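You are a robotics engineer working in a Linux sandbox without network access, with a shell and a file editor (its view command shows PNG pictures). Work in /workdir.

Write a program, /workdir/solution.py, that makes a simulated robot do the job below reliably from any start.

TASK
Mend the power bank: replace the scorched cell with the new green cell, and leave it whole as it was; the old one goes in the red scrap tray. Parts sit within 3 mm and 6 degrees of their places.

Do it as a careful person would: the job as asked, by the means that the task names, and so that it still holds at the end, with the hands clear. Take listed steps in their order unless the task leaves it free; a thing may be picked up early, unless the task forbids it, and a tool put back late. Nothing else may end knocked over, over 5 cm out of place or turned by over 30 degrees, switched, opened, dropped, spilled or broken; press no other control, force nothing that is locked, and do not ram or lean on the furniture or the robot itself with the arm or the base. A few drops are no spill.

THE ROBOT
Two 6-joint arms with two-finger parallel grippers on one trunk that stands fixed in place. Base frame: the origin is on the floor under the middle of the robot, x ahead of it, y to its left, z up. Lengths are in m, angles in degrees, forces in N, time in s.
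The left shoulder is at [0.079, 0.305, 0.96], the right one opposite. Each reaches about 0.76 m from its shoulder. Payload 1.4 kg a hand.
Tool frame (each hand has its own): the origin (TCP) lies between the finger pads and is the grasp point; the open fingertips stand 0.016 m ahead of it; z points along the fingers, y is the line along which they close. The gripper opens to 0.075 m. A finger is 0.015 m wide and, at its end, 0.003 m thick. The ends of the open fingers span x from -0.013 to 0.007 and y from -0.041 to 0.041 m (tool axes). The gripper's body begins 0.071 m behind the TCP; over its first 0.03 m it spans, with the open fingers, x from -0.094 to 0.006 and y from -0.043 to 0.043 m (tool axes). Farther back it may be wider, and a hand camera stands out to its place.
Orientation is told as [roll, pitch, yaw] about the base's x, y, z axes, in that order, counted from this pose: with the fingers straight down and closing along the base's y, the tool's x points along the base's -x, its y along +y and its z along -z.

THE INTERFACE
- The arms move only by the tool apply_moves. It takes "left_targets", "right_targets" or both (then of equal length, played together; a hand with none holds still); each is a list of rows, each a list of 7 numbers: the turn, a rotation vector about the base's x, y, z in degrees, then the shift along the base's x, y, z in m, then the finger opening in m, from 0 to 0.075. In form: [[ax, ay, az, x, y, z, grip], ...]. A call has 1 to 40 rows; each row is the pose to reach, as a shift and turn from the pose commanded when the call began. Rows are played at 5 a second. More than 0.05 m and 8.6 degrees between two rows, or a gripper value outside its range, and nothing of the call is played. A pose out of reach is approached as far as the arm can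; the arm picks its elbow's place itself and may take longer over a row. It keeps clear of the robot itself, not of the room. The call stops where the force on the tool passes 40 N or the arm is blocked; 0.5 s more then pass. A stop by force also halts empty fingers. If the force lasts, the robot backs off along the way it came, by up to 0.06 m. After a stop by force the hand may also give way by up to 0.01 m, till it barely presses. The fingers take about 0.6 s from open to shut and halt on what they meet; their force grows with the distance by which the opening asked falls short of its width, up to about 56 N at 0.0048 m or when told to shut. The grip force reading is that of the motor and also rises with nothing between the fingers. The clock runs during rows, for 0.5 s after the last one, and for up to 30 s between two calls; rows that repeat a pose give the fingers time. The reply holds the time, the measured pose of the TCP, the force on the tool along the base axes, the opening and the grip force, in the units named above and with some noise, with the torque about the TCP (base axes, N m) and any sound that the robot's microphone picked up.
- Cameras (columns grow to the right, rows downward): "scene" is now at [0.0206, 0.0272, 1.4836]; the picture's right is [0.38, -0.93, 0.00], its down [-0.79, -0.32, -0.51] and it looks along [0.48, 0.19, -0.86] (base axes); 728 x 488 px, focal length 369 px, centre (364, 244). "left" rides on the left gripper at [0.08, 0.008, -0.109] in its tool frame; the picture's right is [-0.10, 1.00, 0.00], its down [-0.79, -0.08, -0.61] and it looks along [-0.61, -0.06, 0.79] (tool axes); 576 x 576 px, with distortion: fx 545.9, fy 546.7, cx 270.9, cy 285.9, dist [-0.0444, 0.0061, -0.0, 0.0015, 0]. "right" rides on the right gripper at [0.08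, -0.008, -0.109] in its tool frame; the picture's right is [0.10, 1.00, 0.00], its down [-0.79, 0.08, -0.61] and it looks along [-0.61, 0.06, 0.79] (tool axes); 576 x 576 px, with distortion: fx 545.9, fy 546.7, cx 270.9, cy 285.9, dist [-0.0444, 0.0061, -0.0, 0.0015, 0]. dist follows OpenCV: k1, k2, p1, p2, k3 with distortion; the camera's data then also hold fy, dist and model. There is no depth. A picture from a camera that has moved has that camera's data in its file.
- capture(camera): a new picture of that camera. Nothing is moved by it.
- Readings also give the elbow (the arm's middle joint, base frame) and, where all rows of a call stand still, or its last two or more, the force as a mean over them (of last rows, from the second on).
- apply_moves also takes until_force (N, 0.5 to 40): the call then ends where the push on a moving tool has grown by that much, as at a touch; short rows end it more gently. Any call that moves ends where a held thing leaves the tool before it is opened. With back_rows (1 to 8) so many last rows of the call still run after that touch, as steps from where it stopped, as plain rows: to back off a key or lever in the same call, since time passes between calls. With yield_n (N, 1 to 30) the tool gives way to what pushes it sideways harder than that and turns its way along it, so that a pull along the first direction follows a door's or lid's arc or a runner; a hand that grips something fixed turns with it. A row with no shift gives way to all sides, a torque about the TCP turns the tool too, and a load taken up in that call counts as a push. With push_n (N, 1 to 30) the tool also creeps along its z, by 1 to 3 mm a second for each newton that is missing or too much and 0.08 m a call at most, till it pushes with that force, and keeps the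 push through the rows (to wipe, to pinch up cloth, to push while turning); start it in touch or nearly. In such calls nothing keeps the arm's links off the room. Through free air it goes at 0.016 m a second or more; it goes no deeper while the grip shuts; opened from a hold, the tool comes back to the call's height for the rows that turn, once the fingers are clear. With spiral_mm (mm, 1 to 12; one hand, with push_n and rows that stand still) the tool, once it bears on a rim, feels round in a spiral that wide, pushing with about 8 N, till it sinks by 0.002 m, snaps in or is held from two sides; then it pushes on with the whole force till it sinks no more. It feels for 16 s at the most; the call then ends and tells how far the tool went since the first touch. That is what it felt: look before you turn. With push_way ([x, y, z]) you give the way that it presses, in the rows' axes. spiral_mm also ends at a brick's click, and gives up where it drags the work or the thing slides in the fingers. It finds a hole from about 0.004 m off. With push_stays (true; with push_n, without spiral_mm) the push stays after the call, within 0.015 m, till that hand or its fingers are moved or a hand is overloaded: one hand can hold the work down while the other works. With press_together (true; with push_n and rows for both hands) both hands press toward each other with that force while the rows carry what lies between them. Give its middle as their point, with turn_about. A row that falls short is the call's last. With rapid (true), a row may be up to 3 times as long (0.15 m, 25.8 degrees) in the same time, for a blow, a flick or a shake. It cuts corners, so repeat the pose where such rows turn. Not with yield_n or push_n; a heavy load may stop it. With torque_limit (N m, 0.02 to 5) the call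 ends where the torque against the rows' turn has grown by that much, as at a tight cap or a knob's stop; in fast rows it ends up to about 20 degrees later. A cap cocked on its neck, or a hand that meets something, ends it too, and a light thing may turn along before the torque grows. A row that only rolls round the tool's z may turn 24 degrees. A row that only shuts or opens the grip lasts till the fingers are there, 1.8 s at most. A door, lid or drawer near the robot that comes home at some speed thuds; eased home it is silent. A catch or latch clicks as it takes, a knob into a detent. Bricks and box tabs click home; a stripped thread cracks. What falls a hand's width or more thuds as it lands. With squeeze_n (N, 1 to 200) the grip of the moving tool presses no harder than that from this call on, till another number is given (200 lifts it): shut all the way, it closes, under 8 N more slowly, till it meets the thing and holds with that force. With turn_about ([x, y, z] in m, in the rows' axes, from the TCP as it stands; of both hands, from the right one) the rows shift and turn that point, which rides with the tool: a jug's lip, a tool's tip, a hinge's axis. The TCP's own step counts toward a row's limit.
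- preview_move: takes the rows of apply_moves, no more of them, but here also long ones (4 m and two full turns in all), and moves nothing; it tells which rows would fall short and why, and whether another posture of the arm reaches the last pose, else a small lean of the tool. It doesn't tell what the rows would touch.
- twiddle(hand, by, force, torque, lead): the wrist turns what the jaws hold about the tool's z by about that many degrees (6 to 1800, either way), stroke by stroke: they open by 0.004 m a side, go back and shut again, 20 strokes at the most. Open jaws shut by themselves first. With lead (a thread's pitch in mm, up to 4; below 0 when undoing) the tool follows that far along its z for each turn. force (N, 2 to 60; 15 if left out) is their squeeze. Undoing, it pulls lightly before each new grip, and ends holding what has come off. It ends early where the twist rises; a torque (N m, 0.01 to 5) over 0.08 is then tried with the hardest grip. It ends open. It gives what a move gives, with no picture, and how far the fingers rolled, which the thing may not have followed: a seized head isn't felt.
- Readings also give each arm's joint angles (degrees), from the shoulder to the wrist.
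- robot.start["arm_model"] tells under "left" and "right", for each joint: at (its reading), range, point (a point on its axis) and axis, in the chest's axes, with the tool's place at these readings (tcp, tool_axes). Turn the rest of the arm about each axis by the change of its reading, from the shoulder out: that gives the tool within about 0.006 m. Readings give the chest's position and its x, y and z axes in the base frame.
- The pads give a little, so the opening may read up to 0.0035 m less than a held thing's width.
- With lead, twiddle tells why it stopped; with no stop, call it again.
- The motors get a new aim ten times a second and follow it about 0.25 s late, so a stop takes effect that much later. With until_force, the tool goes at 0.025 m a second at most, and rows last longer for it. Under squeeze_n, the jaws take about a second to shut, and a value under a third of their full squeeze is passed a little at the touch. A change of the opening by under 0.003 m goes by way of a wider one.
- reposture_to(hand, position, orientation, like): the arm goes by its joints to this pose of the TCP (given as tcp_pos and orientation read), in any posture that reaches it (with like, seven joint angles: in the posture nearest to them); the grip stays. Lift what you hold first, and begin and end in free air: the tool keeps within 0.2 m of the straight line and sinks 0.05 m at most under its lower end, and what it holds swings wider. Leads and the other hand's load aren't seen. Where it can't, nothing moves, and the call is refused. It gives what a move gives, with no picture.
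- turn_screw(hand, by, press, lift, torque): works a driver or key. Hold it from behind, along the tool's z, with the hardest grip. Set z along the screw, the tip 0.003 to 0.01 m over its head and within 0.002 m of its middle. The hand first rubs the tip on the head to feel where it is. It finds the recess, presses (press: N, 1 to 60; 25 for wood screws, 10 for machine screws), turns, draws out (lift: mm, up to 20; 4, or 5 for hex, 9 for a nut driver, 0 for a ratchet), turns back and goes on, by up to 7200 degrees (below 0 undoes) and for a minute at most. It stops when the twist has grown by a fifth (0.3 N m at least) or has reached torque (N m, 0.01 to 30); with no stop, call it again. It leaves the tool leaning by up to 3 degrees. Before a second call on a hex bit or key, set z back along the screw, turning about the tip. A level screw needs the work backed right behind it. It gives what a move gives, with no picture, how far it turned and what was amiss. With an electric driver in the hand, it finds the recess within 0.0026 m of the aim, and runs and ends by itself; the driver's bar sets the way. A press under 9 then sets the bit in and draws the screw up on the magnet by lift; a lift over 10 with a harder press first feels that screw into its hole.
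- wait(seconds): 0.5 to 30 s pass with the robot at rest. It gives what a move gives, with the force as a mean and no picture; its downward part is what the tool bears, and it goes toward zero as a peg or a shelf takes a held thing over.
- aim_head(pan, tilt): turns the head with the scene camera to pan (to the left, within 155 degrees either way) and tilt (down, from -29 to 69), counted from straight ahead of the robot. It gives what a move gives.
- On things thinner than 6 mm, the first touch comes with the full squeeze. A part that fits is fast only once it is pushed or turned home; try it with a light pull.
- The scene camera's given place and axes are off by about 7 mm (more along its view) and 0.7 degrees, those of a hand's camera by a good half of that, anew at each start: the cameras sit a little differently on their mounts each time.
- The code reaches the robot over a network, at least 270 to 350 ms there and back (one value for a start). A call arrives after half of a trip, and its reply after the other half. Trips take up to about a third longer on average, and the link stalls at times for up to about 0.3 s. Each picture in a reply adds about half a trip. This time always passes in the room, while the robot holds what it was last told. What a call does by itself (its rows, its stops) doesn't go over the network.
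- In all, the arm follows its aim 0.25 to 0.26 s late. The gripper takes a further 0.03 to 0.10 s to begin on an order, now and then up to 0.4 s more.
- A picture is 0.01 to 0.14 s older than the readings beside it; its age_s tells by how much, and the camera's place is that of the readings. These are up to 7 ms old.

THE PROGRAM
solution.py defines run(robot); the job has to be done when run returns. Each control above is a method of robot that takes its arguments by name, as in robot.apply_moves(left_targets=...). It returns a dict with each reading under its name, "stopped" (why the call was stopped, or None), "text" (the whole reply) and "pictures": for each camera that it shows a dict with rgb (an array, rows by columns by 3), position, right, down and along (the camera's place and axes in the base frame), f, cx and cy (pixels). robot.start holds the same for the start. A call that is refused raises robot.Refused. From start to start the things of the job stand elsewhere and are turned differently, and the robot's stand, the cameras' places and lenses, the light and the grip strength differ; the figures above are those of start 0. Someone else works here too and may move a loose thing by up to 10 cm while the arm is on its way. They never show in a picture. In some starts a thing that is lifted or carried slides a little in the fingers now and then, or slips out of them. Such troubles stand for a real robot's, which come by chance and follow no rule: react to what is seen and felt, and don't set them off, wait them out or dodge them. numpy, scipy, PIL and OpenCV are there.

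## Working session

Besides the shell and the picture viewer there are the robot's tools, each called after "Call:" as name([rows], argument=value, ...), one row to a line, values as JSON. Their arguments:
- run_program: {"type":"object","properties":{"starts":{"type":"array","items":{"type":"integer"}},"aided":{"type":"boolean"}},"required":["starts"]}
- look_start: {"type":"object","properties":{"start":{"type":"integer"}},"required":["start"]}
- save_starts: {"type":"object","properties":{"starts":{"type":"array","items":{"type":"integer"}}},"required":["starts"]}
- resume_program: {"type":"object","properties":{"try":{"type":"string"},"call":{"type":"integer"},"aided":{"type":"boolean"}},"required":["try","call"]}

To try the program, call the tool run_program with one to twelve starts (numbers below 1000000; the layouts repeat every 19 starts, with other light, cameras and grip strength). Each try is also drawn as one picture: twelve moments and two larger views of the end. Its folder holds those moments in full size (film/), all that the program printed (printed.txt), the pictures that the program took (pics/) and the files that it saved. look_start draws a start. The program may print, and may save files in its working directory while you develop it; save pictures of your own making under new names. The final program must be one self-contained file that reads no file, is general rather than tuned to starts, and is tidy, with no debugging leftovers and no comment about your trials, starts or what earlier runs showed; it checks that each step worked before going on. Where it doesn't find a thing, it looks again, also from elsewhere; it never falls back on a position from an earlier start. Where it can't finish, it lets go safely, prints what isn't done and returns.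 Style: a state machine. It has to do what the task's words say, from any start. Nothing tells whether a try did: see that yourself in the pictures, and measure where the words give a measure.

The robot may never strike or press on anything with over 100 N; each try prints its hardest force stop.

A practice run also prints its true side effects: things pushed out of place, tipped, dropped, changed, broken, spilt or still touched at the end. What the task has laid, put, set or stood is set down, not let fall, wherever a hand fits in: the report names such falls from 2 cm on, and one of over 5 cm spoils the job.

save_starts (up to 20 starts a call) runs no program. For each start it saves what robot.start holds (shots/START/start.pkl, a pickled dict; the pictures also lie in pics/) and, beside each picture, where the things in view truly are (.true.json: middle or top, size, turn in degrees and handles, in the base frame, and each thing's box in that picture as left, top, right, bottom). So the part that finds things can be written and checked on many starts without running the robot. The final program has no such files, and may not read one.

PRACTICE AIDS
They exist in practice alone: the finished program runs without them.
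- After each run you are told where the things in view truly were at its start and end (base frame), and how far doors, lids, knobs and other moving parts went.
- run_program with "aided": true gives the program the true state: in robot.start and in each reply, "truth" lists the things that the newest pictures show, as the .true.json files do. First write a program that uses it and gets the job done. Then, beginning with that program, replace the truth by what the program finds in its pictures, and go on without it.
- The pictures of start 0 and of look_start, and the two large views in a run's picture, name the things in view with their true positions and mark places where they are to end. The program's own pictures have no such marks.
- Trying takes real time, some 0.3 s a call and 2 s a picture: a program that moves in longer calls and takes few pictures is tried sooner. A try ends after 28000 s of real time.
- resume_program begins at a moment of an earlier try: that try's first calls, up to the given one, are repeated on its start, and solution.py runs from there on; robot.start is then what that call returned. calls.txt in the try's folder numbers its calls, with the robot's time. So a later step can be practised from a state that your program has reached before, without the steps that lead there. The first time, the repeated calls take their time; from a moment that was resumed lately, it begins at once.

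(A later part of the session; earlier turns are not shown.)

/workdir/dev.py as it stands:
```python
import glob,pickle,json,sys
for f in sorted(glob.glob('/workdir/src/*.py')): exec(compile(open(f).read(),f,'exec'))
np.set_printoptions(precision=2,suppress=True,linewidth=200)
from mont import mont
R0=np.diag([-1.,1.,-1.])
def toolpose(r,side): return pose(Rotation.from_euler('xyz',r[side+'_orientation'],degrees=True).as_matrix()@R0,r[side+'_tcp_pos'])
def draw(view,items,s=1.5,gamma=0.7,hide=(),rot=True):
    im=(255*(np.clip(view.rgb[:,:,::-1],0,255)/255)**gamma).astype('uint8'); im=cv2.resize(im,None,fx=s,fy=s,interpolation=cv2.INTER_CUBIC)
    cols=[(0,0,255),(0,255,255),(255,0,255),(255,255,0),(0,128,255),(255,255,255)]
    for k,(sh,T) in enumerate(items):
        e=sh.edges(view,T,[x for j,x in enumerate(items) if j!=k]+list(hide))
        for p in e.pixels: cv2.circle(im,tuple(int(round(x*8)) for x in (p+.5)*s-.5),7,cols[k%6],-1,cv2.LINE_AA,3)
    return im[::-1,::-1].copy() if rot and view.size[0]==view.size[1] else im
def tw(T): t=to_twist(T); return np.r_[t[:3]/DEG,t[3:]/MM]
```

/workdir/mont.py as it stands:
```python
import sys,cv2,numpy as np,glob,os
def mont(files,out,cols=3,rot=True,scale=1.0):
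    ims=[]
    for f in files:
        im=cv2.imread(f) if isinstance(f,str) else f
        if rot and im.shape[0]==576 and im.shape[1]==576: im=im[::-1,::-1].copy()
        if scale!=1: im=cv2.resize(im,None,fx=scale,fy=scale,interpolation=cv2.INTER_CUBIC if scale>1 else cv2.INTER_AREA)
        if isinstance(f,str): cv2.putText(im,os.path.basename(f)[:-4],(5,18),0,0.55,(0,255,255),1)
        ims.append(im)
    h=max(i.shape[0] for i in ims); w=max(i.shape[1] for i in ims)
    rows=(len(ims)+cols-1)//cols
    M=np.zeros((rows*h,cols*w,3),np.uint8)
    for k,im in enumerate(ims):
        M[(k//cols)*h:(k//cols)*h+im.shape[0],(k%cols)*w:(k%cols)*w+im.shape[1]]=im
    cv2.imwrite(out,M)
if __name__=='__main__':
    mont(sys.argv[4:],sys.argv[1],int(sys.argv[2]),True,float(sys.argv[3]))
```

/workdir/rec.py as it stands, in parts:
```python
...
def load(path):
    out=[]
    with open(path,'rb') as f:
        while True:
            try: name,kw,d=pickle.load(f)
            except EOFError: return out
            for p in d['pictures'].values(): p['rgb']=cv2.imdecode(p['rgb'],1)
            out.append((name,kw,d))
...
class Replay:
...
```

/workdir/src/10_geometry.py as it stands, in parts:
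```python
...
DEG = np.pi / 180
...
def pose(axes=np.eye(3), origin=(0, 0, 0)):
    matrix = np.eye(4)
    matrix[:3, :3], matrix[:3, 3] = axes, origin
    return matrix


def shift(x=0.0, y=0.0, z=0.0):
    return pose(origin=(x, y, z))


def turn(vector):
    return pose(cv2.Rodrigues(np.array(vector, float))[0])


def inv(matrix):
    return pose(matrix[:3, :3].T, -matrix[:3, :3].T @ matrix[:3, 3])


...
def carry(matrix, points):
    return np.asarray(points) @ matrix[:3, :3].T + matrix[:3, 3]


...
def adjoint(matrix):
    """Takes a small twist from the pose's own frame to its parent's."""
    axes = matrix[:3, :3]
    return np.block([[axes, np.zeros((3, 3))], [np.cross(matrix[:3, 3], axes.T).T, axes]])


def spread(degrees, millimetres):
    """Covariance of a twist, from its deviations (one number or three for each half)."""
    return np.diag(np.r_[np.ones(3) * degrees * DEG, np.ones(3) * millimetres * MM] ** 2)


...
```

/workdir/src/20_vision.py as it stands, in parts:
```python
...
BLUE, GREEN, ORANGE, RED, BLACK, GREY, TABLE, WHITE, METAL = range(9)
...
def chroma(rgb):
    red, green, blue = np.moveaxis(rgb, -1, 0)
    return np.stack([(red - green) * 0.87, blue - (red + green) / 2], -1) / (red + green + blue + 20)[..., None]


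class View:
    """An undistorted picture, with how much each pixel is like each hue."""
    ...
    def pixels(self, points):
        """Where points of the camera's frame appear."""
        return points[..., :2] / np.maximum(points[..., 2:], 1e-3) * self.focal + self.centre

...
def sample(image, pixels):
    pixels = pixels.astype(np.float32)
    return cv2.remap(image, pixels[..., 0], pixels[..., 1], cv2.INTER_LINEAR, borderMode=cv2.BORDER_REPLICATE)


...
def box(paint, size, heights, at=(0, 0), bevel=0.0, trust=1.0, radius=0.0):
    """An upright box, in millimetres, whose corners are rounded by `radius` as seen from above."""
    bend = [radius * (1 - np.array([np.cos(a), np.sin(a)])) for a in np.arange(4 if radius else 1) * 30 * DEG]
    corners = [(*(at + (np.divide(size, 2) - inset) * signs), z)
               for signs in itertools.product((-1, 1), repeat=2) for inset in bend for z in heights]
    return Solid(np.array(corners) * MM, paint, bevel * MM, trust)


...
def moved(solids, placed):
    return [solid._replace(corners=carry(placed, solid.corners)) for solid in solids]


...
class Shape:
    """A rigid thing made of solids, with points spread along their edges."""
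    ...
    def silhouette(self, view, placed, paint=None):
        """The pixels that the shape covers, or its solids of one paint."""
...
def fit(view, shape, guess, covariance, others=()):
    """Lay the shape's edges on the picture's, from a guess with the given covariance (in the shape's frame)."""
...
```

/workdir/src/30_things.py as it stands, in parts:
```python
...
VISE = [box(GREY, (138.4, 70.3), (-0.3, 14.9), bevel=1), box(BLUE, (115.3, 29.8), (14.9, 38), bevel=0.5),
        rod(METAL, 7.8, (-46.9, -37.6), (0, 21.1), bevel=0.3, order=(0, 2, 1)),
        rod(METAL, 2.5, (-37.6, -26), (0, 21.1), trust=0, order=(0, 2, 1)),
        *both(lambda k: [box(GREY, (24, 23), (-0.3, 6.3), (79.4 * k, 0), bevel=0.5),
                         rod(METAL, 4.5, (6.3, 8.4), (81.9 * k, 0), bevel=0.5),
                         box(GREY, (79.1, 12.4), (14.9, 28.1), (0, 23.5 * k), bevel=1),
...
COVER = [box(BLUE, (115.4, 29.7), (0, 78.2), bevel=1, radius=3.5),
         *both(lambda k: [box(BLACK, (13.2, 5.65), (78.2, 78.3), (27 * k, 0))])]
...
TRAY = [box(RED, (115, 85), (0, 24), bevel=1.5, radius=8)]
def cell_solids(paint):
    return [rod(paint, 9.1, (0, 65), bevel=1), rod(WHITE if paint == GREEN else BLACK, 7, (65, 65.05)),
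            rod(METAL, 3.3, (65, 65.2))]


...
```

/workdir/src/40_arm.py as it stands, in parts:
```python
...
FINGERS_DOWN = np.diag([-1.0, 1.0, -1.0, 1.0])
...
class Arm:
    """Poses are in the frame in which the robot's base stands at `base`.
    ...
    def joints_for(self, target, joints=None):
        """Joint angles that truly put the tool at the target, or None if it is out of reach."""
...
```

Call:
run_program(starts=[19,20,21,22,23,24,25,26,27,28], aided=true)

```text
start 19: the program crashed; ended at 3 s after 1 calls; force stops 0; side effects: none; picture: runs/007_start19/film.png
truly, at the start (base frame, m): new green cell middle [0.456, 0.149, 0.763], turned -107.0 degrees; blue cover middle [0.467, 0.283, 0.807], turned -45.0 degrees; red scrap tray top [0.269, 0.368, 0.734], turned -45.0 degrees; red scrap tray middle [0.269, 0.368, 0.742], turned -45.0 degrees; power bank leaflet middle [0.614, 0.468, 0.863], turned -50.0 degrees; white cell holder middle [0.544, 0.106, 0.739], turned -45.0 degrees; silver lens adapter middle [0.099, 0.629, 0.742], turned -45.0 degrees
truly, at the end (base frame, m): new green cell middle [0.456, 0.149, 0.763], turned -107.0 degrees; blue cover middle [0.467, 0.283, 0.807], turned -45.0 degrees; red scrap tray top [0.269, 0.368, 0.734], turned -45.0 degrees; red scrap tray middle [0.269, 0.368, 0.742], turned -45.0 degrees; small monitor middle [0.255, 0.728, 0.775], turned -45.0 degrees; wooden monitor holder middle [0.255, 0.728, 0.739], turned -45.0 degrees; white cell holder middle [0.544, 0.106, 0.739], turned -45.0 degrees; power bank leaflet middle [0.614, 0.468, 0.863], turned -50.0 degrees
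left [ 2.5 -0.  -2.6  0.5  0.6  0.9] [-47.  -6. 103.  75.  90.  -1.]
Traceback (most recent call last):
  File "solution.py", line 550, in run
    a.glide(T,.025); print(side,(difference(T,a.pose)*1000).round(1),(a.joints/DEG).round(0))
    ~~~~~~~^^^^^^^^
  File "solution.py", line 531, in glide
    path = self.line(target, step)
  File "solution.py", line 527, in line
    raise Trouble(f"the way is out of the {self.side} arm's reach")
<run_path>.Trouble: the way is out of the right arm's reach

start 20: the program ran to its end; ended at 9 s after 4 calls; force stops 0; side effects: none; picture: runs/007_start20/film.png
truly, at the start (base frame, m): new green cell middle [0.495, 0.121, 0.763], turned 28.0 degrees; blue cover middle [0.48, -0.03, 0.807], turned -90.0 degrees; red scrap tray top [0.354, -0.076, 0.734], turned 15.0 degrees; red scrap tray middle [0.354, -0.076, 0.742], turned 15.0 degrees; white cell holder middle [0.41, -0.21, 0.739], turned -90.0 degrees
truly, at the end (base frame, m): new green cell middle [0.495, 0.121, 0.763], turned 28.0 degrees; blue cover middle [0.48, -0.03, 0.807], turned -90.0 degrees; red scrap tray top [0.354, -0.076, 0.734], turned 15.0 degrees; white cell holder middle [0.41, -0.21, 0.739], turned -90.0 degrees; red scrap tray middle [0.354, -0.076, 0.742], turned 15.0 degrees; zoom lens middle [0.465, 0.555, 0.776], turned -90.0 degrees; silver lens adapter middle [0.465, 0.475, 0.742], turned -90.0 degrees; blue camera middle [0.55, 0.555, 0.75], turned -90.0 degrees; red column knob middle [0.55, 0.475, 0.739], turned -90.0 degrees; focus arm middle [0.506, 0.66, 0.744], turned -90.0 degrees
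left [-1.2 -1.2  2.1  1.7 -0.   0.7] [-47.  -6. 103.  75.  90.  -2.]
right [-4.   2.8  4.1 -0.2  0.4  0.4] [ 10. -10. 106.  76.  90.   1.]

start 21: the program ran to its end; ended at 8 s after 4 calls; force stops 0; side effects: none; picture: runs/007_start21/film.png
truly, at the start (base frame, m): new green cell middle [0.457, 0.403, 0.763], turned 137.0 degrees; blue cover middle [0.431, 0.247, 0.807], turned -45.0 degrees; red scrap tray top [0.233, 0.332, 0.734], turned -45.0 degrees; red scrap tray middle [0.233, 0.332, 0.742], turned -45.0 degrees; power bank leaflet middle [0.584, 0.496, 0.863], turned -53.0 degrees; small monitor middle [0.219, 0.693, 0.775], turned -45.0 degrees; wooden monitor holder middle [0.219, 0.693, 0.739], turned -45.0 degrees; red column knob middle [0.124, 0.654, 0.739], turned -45.0 degrees; silver lens adapter middle [0.064, 0.594, 0.742], turned -45.0 degrees; zoom lens middle [0.007, 0.651, 0.776], turned -45.0 degrees; blue camera middle [0.067, 0.711, 0.75], turned -45.0 degrees; white cell holder middle [0.509, 0.071, 0.739], turned -45.0 degrees
truly, at the end (base frame, m): new green cell middle [0.457, 0.403, 0.763], turned 137.0 degrees; blue cover middle [0.431, 0.247, 0.807], turned -45.0 degrees; red scrap tray top [0.233, 0.332, 0.734], turned -45.0 degrees; red scrap tray middle [0.233, 0.332, 0.742], turned -45.0 degrees; small monitor middle [0.219, 0.693, 0.775], turned -45.0 degrees; silver lens adapter middle [0.064, 0.594, 0.742], turned -45.0 degrees; wooden monitor holder middle [0.219, 0.693, 0.739], turned -45.0 degrees; zoom lens middle [0.007, 0.651, 0.776], turned -45.0 degrees; power bank leaflet middle [0.584, 0.496, 0.863], turned -53.0 degrees
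left [ 4.9 -0.  -2.4 -0.3  0.7 -0.1] [-47.  -6. 102.  76.  90.  -1.]
right [ 2.  -1.4  2.6  0.9 -0.2 -0. ] [ 11. -10. 106.  76.  90.   1.]

start 22: the program ran to its end; ended at 9 s after 4 calls; force stops 0; side effects: none; picture: runs/007_start22/film.png
truly, at the start (base frame, m): new green cell middle [0.29, -0.147, 0.763], turned 127.0 degrees; blue cover middle [0.48, -0.03, 0.807], turned -90.0 degrees; red scrap tray top [0.4, 0.17, 0.734], turned -90.0 degrees; white cell holder middle [0.41, -0.21, 0.739], turned -90.0 degrees; red scrap tray middle [0.4, 0.17, 0.742], turned -90.0 degrees; power bank leaflet middle [0.693, -0.106, 0.863], turned -70.0 degrees
truly, at the end (base frame, m): new green cell middle [0.29, -0.147, 0.763], turned 127.0 degrees; blue cover middle [0.48, -0.03, 0.807], turned -90.0 degrees; red scrap tray top [0.4, 0.17, 0.734], turned -90.0 degrees; white cell holder middle [0.41, -0.21, 0.739], turned -90.0 degrees; zoom lens middle [0.465, 0.555, 0.776], turned -90.0 degrees; silver lens adapter middle [0.465, 0.475, 0.742], turned -90.0 degrees; red column knob middle [0.55, 0.475, 0.739], turned -90.0 degrees; blue camera middle [0.55, 0.555, 0.75], turned -90.0 degrees; focus arm middle [0.506, 0.66, 0.744], turned -90.0 degrees; red scrap tray middle [0.4, 0.17, 0.742], turned -90.0 degrees
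left [ 6.2 -3.7  2.6  0.1  0.9  0.6] [-46.  -6. 102.  76.  90.  -2.]
right [ 1.4  2.  -0.4  0.5  0.   1. ] [ 11. -10. 106.  76.  90.   1.]

start 23: the program ran to its end; ended at 9 s after 4 calls; force stops 0; side effects: none; picture: runs/007_start23/film.png
truly, at the start (base frame, m): new green cell middle [0.511, -0.172, 0.763], turned 179.0 degrees; blue cover middle [0.48, -0.03, 0.807], turned -90.0 degrees; red scrap tray top [0.4, 0.17, 0.734], turned -90.0 degrees; white cell holder middle [0.41, -0.21, 0.739], turned -90.0 degrees; red scrap tray middle [0.4, 0.17, 0.742], turned -90.0 degrees; power bank leaflet middle [0.702, -0.124, 0.863], turned -71.0 degrees
truly, at the end (base frame, m): new green cell middle [0.511, -0.172, 0.763], turned 179.0 degrees; blue cover middle [0.48, -0.03, 0.807], turned -90.0 degrees; red scrap tray top [0.4, 0.17, 0.734], turned -90.0 degrees; white cell holder middle [0.41, -0.21, 0.739], turned -90.0 degrees; zoom lens middle [0.465, 0.555, 0.776], turned -90.0 degrees; silver lens adapter middle [0.465, 0.475, 0.742], turned -90.0 degrees; red column knob middle [0.55, 0.475, 0.739], turned -90.0 degrees; blue camera middle [0.55, 0.555, 0.75], turned -90.0 degrees; red scrap tray middle [0.4, 0.17, 0.742], turned -90.0 degrees; focus arm middle [0.506, 0.66, 0.744], turned -90.0 degrees
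left [ 1.2  3.7  1.1  1.1 -0.9  0.7] [-47.  -6. 103.  75.  90.  -2.]
right [ 3.4  0.6  1.6 -0.2 -0.6  1.1] [ 11. -10. 106.  76.  90.   1.]

start 24: the program crashed; ended at 0 s after 0 calls; force stops 0; side effects: none; picture: runs/007_start24/film.png
truly, at the start (base frame, m): new green cell middle [0.48, -0.171, 0.763], turned -26.0 degrees; blue cover middle [0.48, -0.03, 0.807], turned -90.0 degrees; red scrap tray top [0.4, 0.17, 0.734], turned -90.0 degrees; red scrap tray middle [0.4, 0.17, 0.742], turned -90.0 degrees; white cell holder middle [0.41, -0.21, 0.739], turned -90.0 degrees
truly, at the end (base frame, m): new green cell middle [0.48, -0.171, 0.763], turned -26.0 degrees; blue cover middle [0.48, -0.03, 0.807], turned -90.0 degrees; red scrap tray top [0.4, 0.17, 0.734], turned -90.0 degrees; red scrap tray middle [0.4, 0.17, 0.742], turned -90.0 degrees; white cell holder middle [0.41, -0.21, 0.739], turned -90.0 degrees
Traceback (most recent call last):
  File "solution.py", line 550, in run
    a.glide(T,.025); print(side,(difference(T,a.pose)*1000).round(1),(a.joints/DEG).round(0))
    ~~~~~~~^^^^^^^^
  File "solution.py", line 531, in glide
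    path = self.line(target, step)
  File "solution.py", line 527, in line
    raise Trouble(f"the way is out of the {self.side} arm's reach")
<run_path>.Trouble: the way is out of the left arm's reach

start 25: the program ran to its end; ended at 8 s after 4 calls; force stops 0; side effects: none; picture: runs/007_start25/film.png
truly, at the start (base frame, m): new green cell middle [0.43, 0.131, 0.763], turned 168.0 degrees; blue cover middle [0.431, 0.247, 0.807], turned -45.0 degrees; red scrap tray top [0.233, 0.332, 0.734], turned -45.0 degrees; red scrap tray middle [0.233, 0.332, 0.742], turned -45.0 degrees; white cell holder middle [0.509, 0.071, 0.739], turned -45.0 degrees; power bank leaflet middle [0.635, 0.406, 0.863], turned -64.0 degrees
truly, at the end (base frame, m): new green cell middle [0.43, 0.131, 0.763], turned 168.0 degrees; blue cover middle [0.431, 0.247, 0.807], turned -45.0 degrees; red scrap tray top [0.233, 0.332, 0.734], turned -45.0 degrees; red scrap tray middle [0.233, 0.332, 0.742], turned -45.0 degrees; small monitor middle [0.219, 0.693, 0.775], turned -45.0 degrees; wooden monitor holder middle [0.219, 0.693, 0.739], turned -45.0 degrees; zoom lens middle [0.007, 0.651, 0.776], turned -45.0 degrees
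left [ 2.5 -0.   2.6  1.3 -0.1  1.1] [-47.  -6. 103.  75.  90.  -2.]
right [-5.1 -0.9  3.4  0.1 -0.8 -0.2] [ 11. -10. 106.  76.  90.   1.]

start 26: the program ran to its end; ended at 7 s after 4 calls; force stops 0; side effects: none; picture: runs/007_start26/film.png
truly, at the start (base frame, m): new green cell middle [0.33, 0.456, 0.763], turned 105.0 degrees; blue cover middle [0.396, 0.354, 0.807], turned -45.0 degrees; red scrap tray top [0.198, 0.438, 0.734], turned -45.0 degrees; red scrap tray middle [0.198, 0.438, 0.742], turned -45.0 degrees; white cell holder middle [0.474, 0.177, 0.739], turned -45.0 degrees
truly, at the end (base frame, m): new green cell middle [0.33, 0.456, 0.763], turned 105.0 degrees; blue cover middle [0.396, 0.354, 0.807], turned -45.0 degrees; red scrap tray top [0.198, 0.438, 0.734], turned -45.0 degrees; red scrap tray middle [0.198, 0.438, 0.742], turned -45.0 degrees; silver lens adapter middle [0.028, 0.7, 0.742], turned -45.0 degrees; power bank leaflet middle [0.583, 0.602, 0.863], turned -40.0 degrees; zoom lens middle [-0.028, 0.757, 0.776], turned -45.0 degrees
left [ 3.7 -1.2 -2.6  0.5  0.4  1.3] [-47.  -6. 103.  75.  90.  -2.]
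right [ 0.3 -1.7  1.1  1.6 -0.6  1.4] [ 11. -10. 107.  76.  90.   1.]

start 27: the program ran to its end; ended at 8 s after 4 calls; force stops 0; side effects: none; picture: runs/007_start27/film.png
truly, at the start (base frame, m): new green cell middle [0.582, 0.304, 0.763], turned 3.0 degrees; blue cover middle [0.431, 0.389, 0.807], turned -45.0 degrees; red scrap tray top [0.233, 0.474, 0.734], turned -45.0 degrees; red scrap tray middle [0.233, 0.474, 0.742], turned -45.0 degrees; white cell holder middle [0.509, 0.212, 0.739], turned -45.0 degrees; power bank leaflet middle [0.667, 0.548, 0.863], turned -55.0 degrees
truly, at the end (base frame, m): new green cell middle [0.582, 0.304, 0.763], turned 3.0 degrees; blue cover middle [0.431, 0.389, 0.807], turned -45.0 degrees; red scrap tray top [0.233, 0.474, 0.734], turned -45.0 degrees; red scrap tray middle [0.233, 0.474, 0.742], turned -45.0 degrees
left [-1.2 -1.2 -1.4 -0.4 -0.3 -0.2] [-47.  -6. 102.  75.  90.  -1.]
right [ 1.4  2.  -0.4  0.8  0.9  0.8] [ 11. -10. 106.  76.  90.   1.]

start 28: the program crashed; ended at 0 s after 0 calls; force stops 0; side effects: none; picture: runs/007_start28/film.png
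truly, at the start (base frame, m): new green cell middle [0.571, 0.231, 0.763], turned 94.0 degrees; blue cover middle [0.396, 0.354, 0.807], turned -45.0 degrees; red scrap tray top [0.198, 0.438, 0.734], turned -45.0 degrees; red scrap tray middle [0.198, 0.438, 0.742], turned -45.0 degrees; white cell holder middle [0.474, 0.177, 0.739], turned -45.0 degrees
truly, at the end (base frame, m): new green cell middle [0.571, 0.231, 0.763], turned 94.0 degrees; blue cover middle [0.396, 0.354, 0.807], turned -45.0 degrees; red scrap tray top [0.198, 0.438, 0.734], turned -45.0 degrees; red scrap tray middle [0.198, 0.438, 0.742], turned -45.0 degrees; white cell holder middle [0.474, 0.177, 0.739], turned -45.0 degrees
Traceback (most recent call last):
  File "solution.py", line 550, in run
    a.glide(T,.025); print(side,(difference(T,a.pose)*1000).round(1),(a.joints/DEG).round(0))
    ~~~~~~~^^^^^^^^
  File "solution.py", line 531, in glide
    path = self.line(target, step)
  File "solution.py", line 527, in line
    raise Trouble(f"the way is out of the {self.side} arm's reach")
<run_path>.Trouble: the way is out of the left arm's reach
```

Call:
run_program(starts=[29,30,31,32,33,34,35,36,37], aided=true)

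```text
start 29: the program ran to its end; ended at 8 s after 4 calls; force stops 0; side effects: none; picture: runs/008_start29/film.png
truly, at the start (base frame, m): new green cell middle [0.606, 0.275, 0.763], turned 98.0 degrees; blue cover middle [0.502, 0.247, 0.807], turned -45.0 degrees; red scrap tray top [0.457, 0.122, 0.734], turned 162.0 degrees; red scrap tray middle [0.457, 0.122, 0.742], turned 162.0 degrees; white cell holder middle [0.58, 0.071, 0.739], turned -45.0 degrees
truly, at the end (base frame, m): new green cell middle [0.606, 0.275, 0.763], turned 98.0 degrees; blue cover middle [0.502, 0.247, 0.807], turned -45.0 degrees; red scrap tray top [0.457, 0.122, 0.734], turned 162.0 degrees; small monitor middle [0.29, 0.693, 0.775], turned -45.0 degrees; wooden monitor holder middle [0.29, 0.693, 0.739], turned -45.0 degrees; focus arm middle [0.032, 0.753, 0.744], turned -45.0 degrees
left [ 0.  -2.5  5.6  0.5 -0.1 -0.1] [-47.  -6. 102.  76.  90.  -2.]
right [-1.1 -3.7  0.4 -0.8 -0.3 -1.5] [ 11. -10. 105.  76.  90.   1.]

start 30: the program ran to its end; ended at 8 s after 4 calls; force stops 0; side effects: none; picture: runs/008_start30/film.png
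truly, at the start (base frame, m): new green cell middle [0.489, 0.32, 0.763], turned -81.0 degrees; blue cover middle [0.431, 0.247, 0.807], turned -45.0 degrees; red scrap tray top [0.353, 0.195, 0.734], turned -60.0 degrees; red scrap tray middle [0.353, 0.195, 0.742], turned -60.0 degrees; power bank leaflet middle [0.556, 0.483, 0.863], turned -43.0 degrees; white cell holder middle [0.509, 0.071, 0.739], turned -45.0 degrees; silver lens adapter middle [0.064, 0.594, 0.742], turned -45.0 degrees
truly, at the end (base frame, m): new green cell middle [0.489, 0.32, 0.763], turned -81.0 degrees; blue cover middle [0.431, 0.247, 0.807], turned -45.0 degrees; red scrap tray top [0.353, 0.195, 0.734], turned -60.0 degrees; small monitor middle [0.219, 0.693, 0.775], turned -45.0 degrees; wooden monitor holder middle [0.219, 0.693, 0.739], turned -45.0 degrees; zoom lens middle [0.007, 0.651, 0.776], turned -45.0 degrees; power bank leaflet middle [0.556, 0.483, 0.863], turned -43.0 degrees; red scrap tray middle [0.353, 0.195, 0.742], turned -60.0 degrees
left [ 3.7  1.2 -0.7 -0.7 -0.3  2.2] [-47.  -6. 103.  75.  90.  -2.]
right [ 0.6 -3.4  7.6 -0.2 -0.4  0.9] [ 11. -10. 106.  76.  90.   1.]

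start 31: the program ran to its end; ended at 9 s after 4 calls; force stops 0; side effects: none; picture: runs/008_start31/film.png
truly, at the start (base frame, m): new green cell middle [0.578, 0.287, 0.763], turned 108.0 degrees; blue cover middle [0.431, 0.318, 0.807], turned -45.0 degrees; red scrap tray top [0.233, 0.403, 0.734], turned -45.0 degrees; red scrap tray middle [0.233, 0.403, 0.742], turned -45.0 degrees; white cell holder middle [0.509, 0.141, 0.739], turned -45.0 degrees; power bank leaflet middle [0.626, 0.455, 0.863], turned -41.0 degrees; silver lens adapter middle [0.064, 0.665, 0.742], turned -45.0 degrees
truly, at the end (base frame, m): new green cell middle [0.578, 0.287, 0.763], turned 108.0 degrees; blue cover middle [0.431, 0.318, 0.807], turned -45.0 degrees; red scrap tray top [0.233, 0.403, 0.734], turned -45.0 degrees; red scrap tray middle [0.233, 0.403, 0.742], turned -45.0 degrees; silver lens adapter middle [0.064, 0.665, 0.742], turned -45.0 degrees; zoom lens middle [0.007, 0.721, 0.776], turned -45.0 degrees; power bank leaflet middle [0.626, 0.455, 0.863], turned -41.0 degrees
left [-2.4 -2.4  1.9 -0.9 -0.3  0.8] [-46.  -6. 102.  75.  90.  -2.]
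right [ 4.5  4.3 -3.4  0.2  0.3 -0. ] [ 11. -10. 106.  76.  90.   1.]

start 32: the program ran to its end; ended at 9 s after 4 calls; force stops 0; side effects: none; picture: runs/008_start32/film.png
truly, at the start (base frame, m): new green cell middle [0.366, -0.136, 0.763], turned 108.0 degrees; blue cover middle [0.48, -0.03, 0.807], turned -90.0 degrees; red scrap tray top [0.4, 0.17, 0.734], turned -90.0 degrees; white cell holder middle [0.41, -0.21, 0.739], turned -90.0 degrees; red scrap tray middle [0.4, 0.17, 0.742], turned -90.0 degrees
truly, at the end (base frame, m): new green cell middle [0.366, -0.136, 0.763], turned 108.0 degrees; blue cover middle [0.48, -0.03, 0.807], turned -90.0 degrees; red scrap tray top [0.4, 0.17, 0.734], turned -90.0 degrees; white cell holder middle [0.41, -0.21, 0.739], turned -90.0 degrees; zoom lens middle [0.465, 0.555, 0.776], turned -90.0 degrees; silver lens adapter middle [0.465, 0.475, 0.742], turned -90.0 degrees; red column knob middle [0.55, 0.475, 0.739], turned -90.0 degrees; blue camera middle [0.55, 0.555, 0.75], turned -90.0 degrees; focus arm middle [0.506, 0.66, 0.744], turned -90.0 degrees; red scrap tray middle [0.4, 0.17, 0.742], turned -90.0 degrees
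left [-1.2 -1.2  0.4  1.5 -0.2  1.8] [-47.  -6. 103.  75.  90.  -2.]
right [ 1.1  3.7 -3.9 -0.8 -1.1 -0.3] [ 11. -10. 106.  76.  90.   1.]

start 33: the program ran to its end; ended at 8 s after 4 calls; force stops 0; side effects: none; picture: runs/008_start33/film.png
truly, at the start (base frame, m): new green cell middle [0.278, -0.134, 0.763], turned 117.0 degrees; blue cover middle [0.48, -0.03, 0.807], turned -90.0 degrees; red scrap tray top [0.4, 0.17, 0.734], turned -90.0 degrees; red scrap tray middle [0.4, 0.17, 0.742], turned -90.0 degrees; white cell holder middle [0.41, -0.21, 0.739], turned -90.0 degrees
truly, at the end (base frame, m): new green cell middle [0.278, -0.134, 0.763], turned 117.0 degrees; blue cover middle [0.48, -0.03, 0.807], turned -90.0 degrees; red scrap tray top [0.4, 0.17, 0.734], turned -90.0 degrees; white cell holder middle [0.41, -0.21, 0.739], turned -90.0 degrees; zoom lens middle [0.465, 0.555, 0.776], turned -90.0 degrees; silver lens adapter middle [0.465, 0.475, 0.742], turned -90.0 degrees; red column knob middle [0.55, 0.475, 0.739], turned -90.0 degrees; blue camera middle [0.55, 0.555, 0.75], turned -90.0 degrees; focus arm middle [0.506, 0.66, 0.744], turned -90.0 degrees; red scrap tray middle [0.4, 0.17, 0.742], turned -90.0 degrees
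left [-2.4 -2.4  1.9 -0.4  0.5  0. ] [-46.  -6. 102.  75.  90.  -1.]
right [-0.3  1.7 -2.4  0.6  1.2  2.7] [ 10. -10. 107.  75.  90.   0.]

start 34: the program crashed; ended at 0 s after 0 calls; force stops 0; side effects: none; picture: runs/008_start34/film.png
truly, at the start (base frame, m): new green cell middle [0.449, -0.176, 0.763], turned 121.0 degrees; blue cover middle [0.53, -0.18, 0.807], turned -90.0 degrees; red scrap tray top [0.45, 0.02, 0.734], turned -90.0 degrees; red scrap tray middle [0.45, 0.02, 0.742], turned -90.0 degrees; white cell holder middle [0.46, -0.36, 0.739], turned -90.0 degrees
truly, at the end (base frame, m): new green cell middle [0.449, -0.176, 0.763], turned 121.0 degrees; blue cover middle [0.53, -0.18, 0.807], turned -90.0 degrees; red scrap tray top [0.45, 0.02, 0.734], turned -90.0 degrees; red scrap tray middle [0.45, 0.02, 0.742], turned -90.0 degrees; white cell holder middle [0.46, -0.36, 0.739], turned -90.0 degrees
Traceback (most recent call last):
  File "solution.py", line 550, in run
    a.glide(T,.025); print(side,(difference(T,a.pose)*1000).round(1),(a.joints/DEG).round(0))
    ~~~~~~~^^^^^^^^
  File "solution.py", line 531, in glide
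    path = self.line(target, step)
  File "solution.py", line 527, in line
    raise Trouble(f"the way is out of the {self.side} arm's reach")
<run_path>.Trouble: the way is out of the left arm's reach

start 35: the program crashed; ended at 3 s after 1 calls; force stops 0; side effects: none; picture: runs/008_start35/film.png
truly, at the start (base frame, m): new green cell middle [0.624, 0.029, 0.763], turned 75.0 degrees; blue cover middle [0.502, 0.247, 0.807], turned -45.0 degrees; red scrap tray top [0.453, 0.131, 0.734], turned -78.0 degrees; red scrap tray middle [0.453, 0.131, 0.742], turned -78.0 degrees; white cell holder middle [0.58, 0.071, 0.739], turned -45.0 degrees
truly, at the end (base frame, m): new green cell middle [0.624, 0.029, 0.763], turned 75.0 degrees; blue cover middle [0.502, 0.247, 0.807], turned -45.0 degrees; red scrap tray top [0.453, 0.131, 0.734], turned -78.0 degrees; red column knob middle [0.195, 0.654, 0.739], turned -45.0 degrees; small monitor middle [0.29, 0.693, 0.775], turned -45.0 degrees; red scrap tray middle [0.453, 0.131, 0.742], turned -78.0 degrees; wooden monitor holder middle [0.29, 0.693, 0.739], turned -45.0 degrees; white cell holder middle [0.58, 0.071, 0.739], turned -45.0 degrees; focus arm middle [0.032, 0.753, 0.744], turned -45.0 degrees
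left [-2.5 -4.9  6.9 -0.2  0.6  0.4] [-46.  -6. 103.  75.  90.  -2.]
Traceback (most recent call last):
  File "solution.py", line 550, in run
    a.glide(T,.025); print(side,(difference(T,a.pose)*1000).round(1),(a.joints/DEG).round(0))
    ~~~~~~~^^^^^^^^
  File "solution.py", line 531, in glide
    path = self.line(target, step)
  File "solution.py", line 527, in line
    raise Trouble(f"the way is out of the {self.side} arm's reach")
<run_path>.Trouble: the way is out of the right arm's reach

start 36: the program ran to its end; ended at 8 s after 4 calls; force stops 0; side effects: none; picture: runs/008_start36/film.png
truly, at the start (base frame, m): new green cell middle [0.405, -0.122, 0.763], turned -22.0 degrees; blue cover middle [0.48, -0.13, 0.807], turned -90.0 degrees; red scrap tray top [0.4, 0.07, 0.734], turned -90.0 degrees; white cell holder middle [0.41, -0.31, 0.739], turned -90.0 degrees; red scrap tray middle [0.4, 0.07, 0.742], turned -90.0 degrees; power bank leaflet middle [0.668, -0.146, 0.863], turned -93.0 degrees
truly, at the end (base frame, m): new green cell middle [0.405, -0.122, 0.763], turned -22.0 degrees; blue cover middle [0.48, -0.13, 0.807], turned -90.0 degrees; red scrap tray top [0.4, 0.07, 0.734], turned -90.0 degrees; white cell holder middle [0.41, -0.31, 0.739], turned -90.0 degrees; zoom lens middle [0.465, 0.455, 0.776], turned -90.0 degrees; silver lens adapter middle [0.465, 0.375, 0.742], turned -90.0 degrees; focus arm middle [0.506, 0.56, 0.744], turned -90.0 degrees; blue camera middle [0.55, 0.455, 0.75], turned -90.0 degrees; red column knob middle [0.55, 0.375, 0.739], turned -90.0 degrees; red scrap tray middle [0.4, 0.07, 0.742], turned -90.0 degrees
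left [ 3.7  1.2  4.6  0.6 -1.1  0.4] [-47.  -6. 102.  75.  89.  -2.]
right [ 2.  -1.4 -3.9  0.7  0.6  0.7] [ 11. -10. 106.  76.  90.   0.]

start 37: the program crashed; ended at 3 s after 1 calls; force stops 0; side effects: none; picture: runs/008_start37/film.png
truly, at the start (base frame, m): new green cell middle [0.482, 0.334, 0.763], turned -37.0 degrees; blue cover middle [0.431, 0.318, 0.807], turned -45.0 degrees; red scrap tray top [0.233, 0.403, 0.734], turned -45.0 degrees; red scrap tray middle [0.233, 0.403, 0.742], turned -45.0 degrees; power bank leaflet middle [0.584, 0.557, 0.863], turned -52.0 degrees; white cell holder middle [0.509, 0.141, 0.739], turned -45.0 degrees; silver lens adapter middle [0.064, 0.665, 0.742], turned -45.0 degrees; red column knob middle [0.124, 0.725, 0.739], turned -45.0 degrees
truly, at the end (base frame, m): new green cell middle [0.482, 0.334, 0.763], turned -37.0 degrees; blue cover middle [0.431, 0.318, 0.807], turned -45.0 degrees; red scrap tray top [0.233, 0.403, 0.734], turned -45.0 degrees; red scrap tray middle [0.233, 0.403, 0.742], turned -45.0 degrees; white cell holder middle [0.509, 0.141, 0.739], turned -45.0 degrees; zoom lens middle [0.007, 0.721, 0.776], turned -45.0 degrees; power bank leaflet middle [0.584, 0.557, 0.863], turned -52.0 degrees
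left [ 3.7 -1.2 -0.9 -0.4  0.6 -0.5] [-46.  -6. 102.  76.  90.  -1.]
Traceback (most recent call last):
  File "solution.py", line 550, in run
    a.glide(T,.025); print(side,(difference(T,a.pose)*1000).round(1),(a.joints/DEG).round(0))
    ~~~~~~~^^^^^^^^
  File "solution.py", line 531, in glide
    path = self.line(target, step)
  File "solution.py", line 527, in line
    raise Trouble(f"the way is out of the {self.side} arm's reach")
<run_path>.Trouble: the way is out of the right arm's reach
```

```bash
cd /workdir && cat > t.py <<'E'
from dev import *
from rec import *
for p in ('007_start19','007_start24','007_start28','008_start34'):
    r=Replay(f'runs/{p}/rec.pkl'); print(r.start['chest axes'],r.start['chest position'])
    for side,p,yaw in (('left',(.22,.47,1.01),45),('right',(.27,-.26,1.01),10)):
        a=Arm(r,side); T=shift(*p)@turn(Z*yaw*DEG)@turn(-Y*8*DEG)@FINGERS_DOWN
        print(side,a.joints/DEG,a.joints_for(T)/DEG, a.joints_for(a.pose,a.joints))
E
python3 t.py
```

```text
[[1.0, -0.0002, 0.0], [0.0002, 1.0, 0.0], [0.0, 0.0, 1.0]] [-0.0002, -0.0002, 0.9599]
left [-8.43  5.52 94.03 80.62 90.13 -8.42] [-46.62  -5.75 102.32  75.41  89.77  -1.59] [-0.15  0.1   1.64  1.41  1.57 -0.15]
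right [49.73 29.51 62.98 87.48 89.71 49.54] [ 10.77  -9.97 105.95  76.02  90.1    0.75] [0.87 0.52 1.1  1.53 1.57 0.86]
[[1.0, 0.0, 0.0], [0.0, 1.0, 0.0], [0.0, 0.0, 1.0]] [0.0, -0.0, 0.9601]
left [39.27  7.43 87.33 85.2  89.65 38.95] [-46.59  -5.82 102.44  75.38  89.78  -1.58] [0.69 0.13 1.52 1.49 1.56 0.68]
right [36.35  1.05 91.29 87.52 89.98 36.13] [ 10.73 -10.04 106.04  76.    90.1    0.72] [0.63 0.02 1.59 1.53 1.57 0.63]
[[1.0, 0.0, 0.0], [0.0, 1.0, 0.0], [0.0, 0.0, 1.0]] [0.0001, 0.0002, 0.9601]
left [-15.55  -7.05 100.53  86.57  90.22 -15.91] [-46.59  -5.85 102.46  75.39  89.78  -1.58] [-0.27 -0.12  1.75  1.51  1.57 -0.28]
right [ 11.03   7.8  118.63  53.41  89.72  11.04] [ 10.66 -10.06 106.06  76.    90.09   0.66] [0.19 0.14 2.07 0.93 1.57 0.19]
[[1.0, 0.0, 0.0], [0.0, 1.0, 0.0], [0.0, 0.0, 1.0]] [0.0001, 0.0, 0.9599]
left [48.27 26.35 66.9  86.41 89.17 48.09] [-46.6   -5.83 102.4   75.43  89.77  -1.58] [0.84 0.46 1.17 1.51 1.56 0.84]
right [14.4  11.2  87.63 81.31 89.76 14.45] [ 10.71 -10.06 106.01  76.04  90.1    0.71] [0.25 0.2  1.53 1.42 1.57 0.25]
```

```bash
cd /workdir && cat >> src/30_things.py <<'E'


class Thing:
    """A rigid thing and what is known of it. Its pose is in the vise's frame; None while it is lost."""

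    def __init__(self, name, solids, hue, rests=((0, 0),)):
        self.name, self.solids, self.hue = name, solids, hue
        self.shape = Shape(*solids)
        self.low, self.high = self.shape.corners.min(axis=0), self.shape.corners.max(axis=0)
        self.middle = self.high[2] / 2 * Z
        self.round = self.high[0] < 0.01
        self.rests = [turn(X * roll * DEG) @ turn(Y * pitch * DEG) for roll, pitch in rests]
        self.pose = None

    def resting_poses(self):
        """The ways in which it can lie on the table, with its middle over the origin."""
        for rest in self.rests:
            rest = rest @ shift(*-self.middle)
            rest = shift(z=-carry(rest, self.shape.corners)[:, 2].min()) @ rest
            for yaw in [0] if self.round and abs(rest[2, 2]) > 0.5 else range(0, 180, 15):
                yield turn(Z * yaw * DEG) @ rest


def spot(view, camera, thing, others):
    """Poses on the plane z = 0 at which the thing covers a patch of its hue: (overlap, pose), best first."""
    def on_level(pixel, height):
        ray = camera[:3, :3] @ np.r_[(pixel - view.centre) / view.focal, 1]
        return (camera[:3, 3] + ray * (height - camera[2, 3]) / min(ray[2], -1e-3))[:2]

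    hue = view.like[..., thing.hue] > 0.4
    hidden = np.zeros_like(hue)
    for shape, placed in others:
        hidden |= shape.silhouette(view, placed) > 0
        hue &= cv2.dilate(shape.silhouette(view, placed, thing.hue), np.ones((5, 5))) == 0
    count, labels, boxes, centres = cv2.connectedComponentsWithStats(cv2.dilate(np.uint8(hue), np.ones((3, 3))))
    hidden = np.float32(hidden & ~hue)
    found = []
    for label in 1 + np.argsort(-boxes[1:count, cv2.CC_STAT_AREA])[:15]:
        patch = np.float32(hue & (labels == label))
        area, best = patch.sum(), (0.25, None)
        for rest in thing.resting_poses():
            height = carry(rest, thing.middle)[2]
            placed = inv(camera) @ shift(*on_level(centres[label], height)) @ rest
            if not 0.05 < placed[2, 3] < 1.3:
                continue
            outline = view.pixels(carry(placed, thing.coloured))
            corner = outline.min(axis=0).round()
            size = np.minimum(np.ptp(outline, axis=0).astype(int) + 2, 600)
            stencil = cv2.fillConvexPoly(np.zeros(size[::-1], np.float32),
                                         cv2.convexHull((outline - corner).round().astype(np.int32)), 1)
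            if not 0.1 < area / stencil.sum() < 2.5:
                continue
            window = (tuple(size + size // 2 * 2), tuple(corner + (size - 1) / 2 + 1))
            shared, unseen = (
                cv2.matchTemplate(cv2.getRectSubPix(np.pad(mask, 1, constant_values=beyond), *window),
                                  stencil, cv2.TM_CCORR) for mask, beyond in ((patch, 0), (hidden, 1)))
            _, overlap, _, offset = cv2.minMaxLoc(shared / (stencil.sum() - 0.85 * unseen + area - shared))
            if overlap > best[0]:
                best = overlap, shift(*on_level(centres[label] + offset - size // 2, height)) @ rest
        if best[1] is not None:
            found.append(best)
    return sorted(found, key=lambda entry: -entry[0])
E
sed -i 's/^        self.middle = self.high\[2\] \/ 2 \* Z/&\n        self.coloured = np.vstack([solid.corners for solid in solids if solid.paint == hue])/' src/30_things.py
cat > t.py <<'E'
from dev import *
from rec import *
import time
def cases():
    for p in sorted(glob.glob('runs/00[78]_*')):
        L=load(p+'/rec.pkl'); tr={t['name']:t for t in L[0][2]['truth'] if 'centre' in t}
        yield p[-2:]+'s',L[0][2]['pictures']['scene'],tr
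        if L[-1][0]=='capture': yield p[-2:],L[-1][2]['pictures']['scene'],tr
bank=Thing('bank',VISE+moved(COVER,shift(z=.038)),BLUE); tray=Thing('tray',TRAY,RED); cell=Thing('cell',cell_solids(GREEN),GREEN,((0,0),(0,90)))
PLATE=Shape(box(BLACK,(240,830),(880,895),(45,0)))
if __name__=='__main__':
  for nm,pic,tr in cases():
    t0=time.time(); v=View(pic); cam=shift(z=-.73)@v.pose; res=[]
    for ov,T in spot(v,cam,bank,[])[:4]:
        if T[:2,1]@T[:2,3]<0: T=T@turn(Z*np.pi)
        f=fit(v,bank.shape,inv(cam)@T,spread((.5,.5,8),(6,6,6))); res.append((f.match,ov,cam@f.pose))
    res.sort(key=lambda r:-r[0]*r[1]); B=res[0][2]; c=tr['blue cover']; Bt=shift(*c['centre'][:2])@turn(Z*c['yaw']*DEG)
    out=f"{nm} {[(round(float(a),2),round(b,2)) for a,b,_ in res[:2]]} {tw(inv(Bt)@B)[2:].round(0)}"
    cam=inv(B)@cam; oth=[(bank.shape,inv(cam)),(PLATE,inv(v.pose))]
    for th,n in ((tray,'red scrap tray'),(cell,'new green cell')):
        fs=[(o,T) for o,T in spot(v,cam,th,oth) if np.linalg.norm(T[:2,3])<.4]; t=inv(Bt)@shift(*tr[n]['centre'][:2])
        out+=f" | {th.name}"
        for o,T in fs[:3]:
            f=fit(v,th.shape,inv(cam)@T,adjoint(pose(T[:3,:3].T))@spread((.5,.5,8),(4,4,1))@adjoint(pose(T[:3,:3])),oth); T=cam@f.pose
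            out+=f" ({o:.2f} {f.match:.2f} d{np.linalg.norm((T-t)[:2,3])*1000:.0f}{'' if T[2,2]>.5 else 'L'})"
    print(out,round(time.time()-t0,1))
E
export OMP_NUM_THREADS=1 OPENBLAS_NUM_THREADS=1; python3 t.py; cp t.py tcases.py
```

```text
19s [(0.8, 0.76), (0.34, 0.45)] [ -0. -15.  10.  -2.] | tray (0.84 0.89 d2) | cell (0.34 0.77 d3) 0.5
20s [(0.77, 0.81)] [ 0.  2. 12.  2.] | tray (0.95 0.92 d1) | cell 0.3
20 [(0.84, 0.82)] [ 0. -0. 12.  4.] | tray (0.94 0.91 d1) | cell (0.41 0.80 d4) 0.4
21s [(0.85, 0.77), (0.3, 0.38)] [  0. -12.   9.   1.] | tray (0.90 0.93 d1) | cell (0.43 0.76 d3) 0.5
21 [(0.84, 0.81), (0.4, 0.31)] [ 0. -3. 15.  2.] | tray (0.90 0.93 d1) | cell (0.40 0.71 d5) 0.5
22s [(0.83, 0.75)] [-1.  3. -7. -4.] | tray (0.67 0.52 d3) | cell (0.28 0.86 d3) 0.3
22 [(0.82, 0.75)] [-1.  3. -8. -4.] | tray (0.87 0.87 d3) | cell (0.34 0.87 d2) 0.4
23s [(0.75, 0.81), (0.28, 0.48)] [-0. -5.  3.  4.] | tray (0.51 0.55 d16) | cell (0.43 0.62 d4) 0.5
23 [(0.82, 0.81)] [ 0. -4.  1.  5.] | tray (0.91 0.88 d4) | cell (0.47 0.84 d1) 0.4
24s [(0.78, 0.91), (0.36, 0.57)] [-1. 14. -3.  5.] | tray (0.61 0.52 d4) | cell (0.67 0.58 d422L) 0.6
25s [(0.84, 0.79), (0.3, 0.39)] [  0. -17.  -1.   1.] | tray (0.92 0.95 d2) | cell (0.43 0.84 d3) 0.7
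25 [(0.83, 0.81), (0.39, 0.44)] [  0. -14.   6.   2.] | tray (0.92 0.94 d1) | cell (0.40 0.73 d2) 0.6
26s [(0.75, 0.7), (0.4, 0.51)] [ 0. -8. -5.  2.] | tray (0.87 0.95 d2) | cell (0.43 0.81 d3) 0.4
26 [(0.83, 0.76)] [  0. -10.  -1.   2.] | tray (0.88 0.93 d2) | cell (0.42 0.77 d3) 0.3
27s [(0.79, 0.71)] [-0. -2.  5.  0.] | tray (0.65 0.70 d22) | cell (0.42 0.80 d3) 0.3
27 [(0.81, 0.74)] [-0. -1.  5.  0.] | tray (0.84 0.87 d0) | cell (0.40 0.79 d6) 0.6
28s [(0.76, 0.8)] [ 0. -4. -6. -0.] | tray (0.83 0.95 d2) | cell (0.35 0.77 d4) 0.3
29s [(0.81, 0.8)] [0. 4. 8. 1.] | tray (0.88 0.90 d2) | cell (0.55 0.96 d31L) 0.3
29 [(0.82, 0.78), (0.33, 0.34)] [ 0.  5.  6. -0.] | tray (0.90 0.91 d2) | cell (0.51 0.97 d33L) 0.5
30s [(0.76, 0.86)] [-0.  1.  3.  2.] | tray (0.89 0.91 d2) | cell (0.50 0.00 d22) 0.3
30 [(0.77, 0.86), (0.39, 0.47)] [-0.  3.  3.  2.] | tray (0.89 0.92 d1) | cell (0.55 0.93 d39L) 0.7
31s [(0.81, 0.82), (0.32, 0.46)] [-0. 15.  5.  1.] | tray (0.86 0.89 d1) | cell (0.47 0.72 d5L) 0.8
31 [(0.82, 0.8), (0.32, 0.47)] [-0. 18. -4.  0.] | tray (0.86 0.85 d1) | cell (0.49 0.78 d3) 0.5
32s [(0.8, 0.77), (0.34, 0.3)] [-0. -7. 10. -2.] | tray (0.47 0.47 d22) | cell (0.38 0.81 d4) 0.4
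32 [(0.82, 0.79), (0.28, 0.29)] [  0. -10.   8.  -1.] | tray (0.86 0.86 d2) | cell (0.38 0.86 d1) 0.5
33s [(0.81, 0.78)] [ 1. -2.  1.  4.] | tray (0.85 0.91 d1) | cell (0.37 0.82 d1) 0.4
33 [(0.82, 0.8)] [ 0. -1. -0.  5.] | tray (0.87 0.92 d1) | cell (0.38 0.85 d1) 0.3
34s [(0.74, 0.74), (0.33, 0.27)] [ 0. -8.  4.  2.] | tray (0.36 0.40 d28) | cell (0.50 0.60 d7L) 0.4
35s [(0.81, 0.85), (0.39, 0.51)] [ 0.  3. -5.  5.] | tray (0.77 0.70 d1) | cell 0.4
36s [(0.78, 0.88), (0.32, 0.51)] [ -0.  -2. -18.   5.] | tray (0.45 0.43 d21) | cell (0.53 0.42 d466L) (0.50 0.82 d3) 1.1
36 [(0.8, 0.87), (0.32, 0.51)] [ -0.   1. -18.   6.] | tray (0.86 0.91 d1) | cell (0.56 0.43 d469L) (0.51 0.78 d2) 1.1
37s [(0.77, 0.81), (0.37, 0.59)] [0. 4. 5. 3.] | tray (0.89 0.95 d2) | cell 0.5
```

```bash
cd /workdir && sed -i 's/patch = np.float32(hue \& (labels == label))/patch = np.float32(labels == label)/; s/hidden = np.float32(hidden \& ~hue)/hidden = np.float32(hidden \& (labels == 0))/' src/30_things.py && export OMP_NUM_THREADS=1 OPENBLAS_NUM_THREADS=1; python3 tcases.py | cut -d'|' -f3 | tr '\n' ';'; cat > t.py <<'E'
from tcases import *
def bare(view,camera):
    smooth=cv2.GaussianBlur(view.rgb,(0,0),1.2); lg=np.log(smooth+15)
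    rough=np.linalg.norm(np.dstack(np.gradient(lg,axis=(0,1))),axis=2)
    a=np.arange(0,6.28,.05); ring=np.column_stack([.12*np.cos(a),.08*np.sin(a),0*a])
    px=view.pixels(carry(inv(camera),ring))[None]
    tint=chroma(smooth); own=np.median(sample(tint,px)[0],axis=0)
    plain=(rough<.05)&(np.linalg.norm(tint-own,axis=2)<.06)
    plain=cv2.morphologyEx(np.uint8(plain),cv2.MORPH_OPEN,np.ones((5,5)))
    n,lab=cv2.connectedComponents(plain,connectivity=4)
    p=px[0].round().astype(int); ids=lab[p[:,1],p[:,0]]
    return np.isin(lab,ids[ids>0])
ims=[]
for nm,pic,tr in cases():
    if nm[-1]=='s': continue
    v=View(pic); c=tr['blue cover']; Bt=shift(*c['centre'][:2],.73)@turn(Z*c['yaw']*DEG); cam=inv(Bt)@v.pose
    m=bare(v,cam); im=v.rgb[:,:,::-1].astype('uint8').copy()
    cv2.drawContours(im,cv2.findContours(np.uint8(m),cv2.RETR_LIST,cv2.CHAIN_APPROX_NONE)[0],-1,(0,255,255),1)
    cv2.drawContours(im,cv2.findContours(PLATE.silhouette(v,inv(v.pose)),cv2.RETR_LIST,cv2.CHAIN_APPROX_NONE)[0],-1,(255,0,255),1)
    ims.append(im[20:420,60:660])
mont(ims[:12],'v/m.png',3,scale=1)
E
python3 t.py
```

```text
 cell (0.60 0.77 d2) 0.7; cell 0.3; cell (0.66 0.82 d1) 0.5; cell (0.73 0.84 d4) 0.9; cell (0.70 0.82 d1) 0.5; cell (0.48 0.87 d3) 0.3; cell (0.56 0.87 d1) 0.4; cell (0.73 0.67 d4) 0.5; cell (0.77 0.86 d3) 0.6; cell (0.66 0.62 d413L) 0.7; cell (0.71 0.83 d3) 0.5; cell (0.70 0.77 d0) 0.5; cell (0.69 0.79 d1) 0.4; cell (0.71 0.68 d7) 0.5; cell (0.74 0.84 d1) 0.5; cell (0.70 0.88 d1) 0.3; cell (0.66 0.81 d4) 0.5; cell (0.76 0.88 d27L) 0.4; cell (0.75 0.66 d14) 0.6; cell (0.81 0.65 d14) 0.5; cell (0.83 0.55 d18) 0.8; cell (0.74 0.80 d3) 1.0; cell (0.74 0.80 d1) 0.5; cell (0.63 0.64 d8) 0.5; cell (0.63 0.87 d1) 0.6; cell (0.65 0.82 d2) 0.5; cell (0.62 0.86 d2) 0.4; cell (0.72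 0.61 d8L) 0.6; cell 0.8; cell (0.79 0.85 d1) (0.65 0.51 d460L) 0.9; cell (0.76 0.77 d1) (0.68 0.49 d464L) 0.7; cell 0.6;
```

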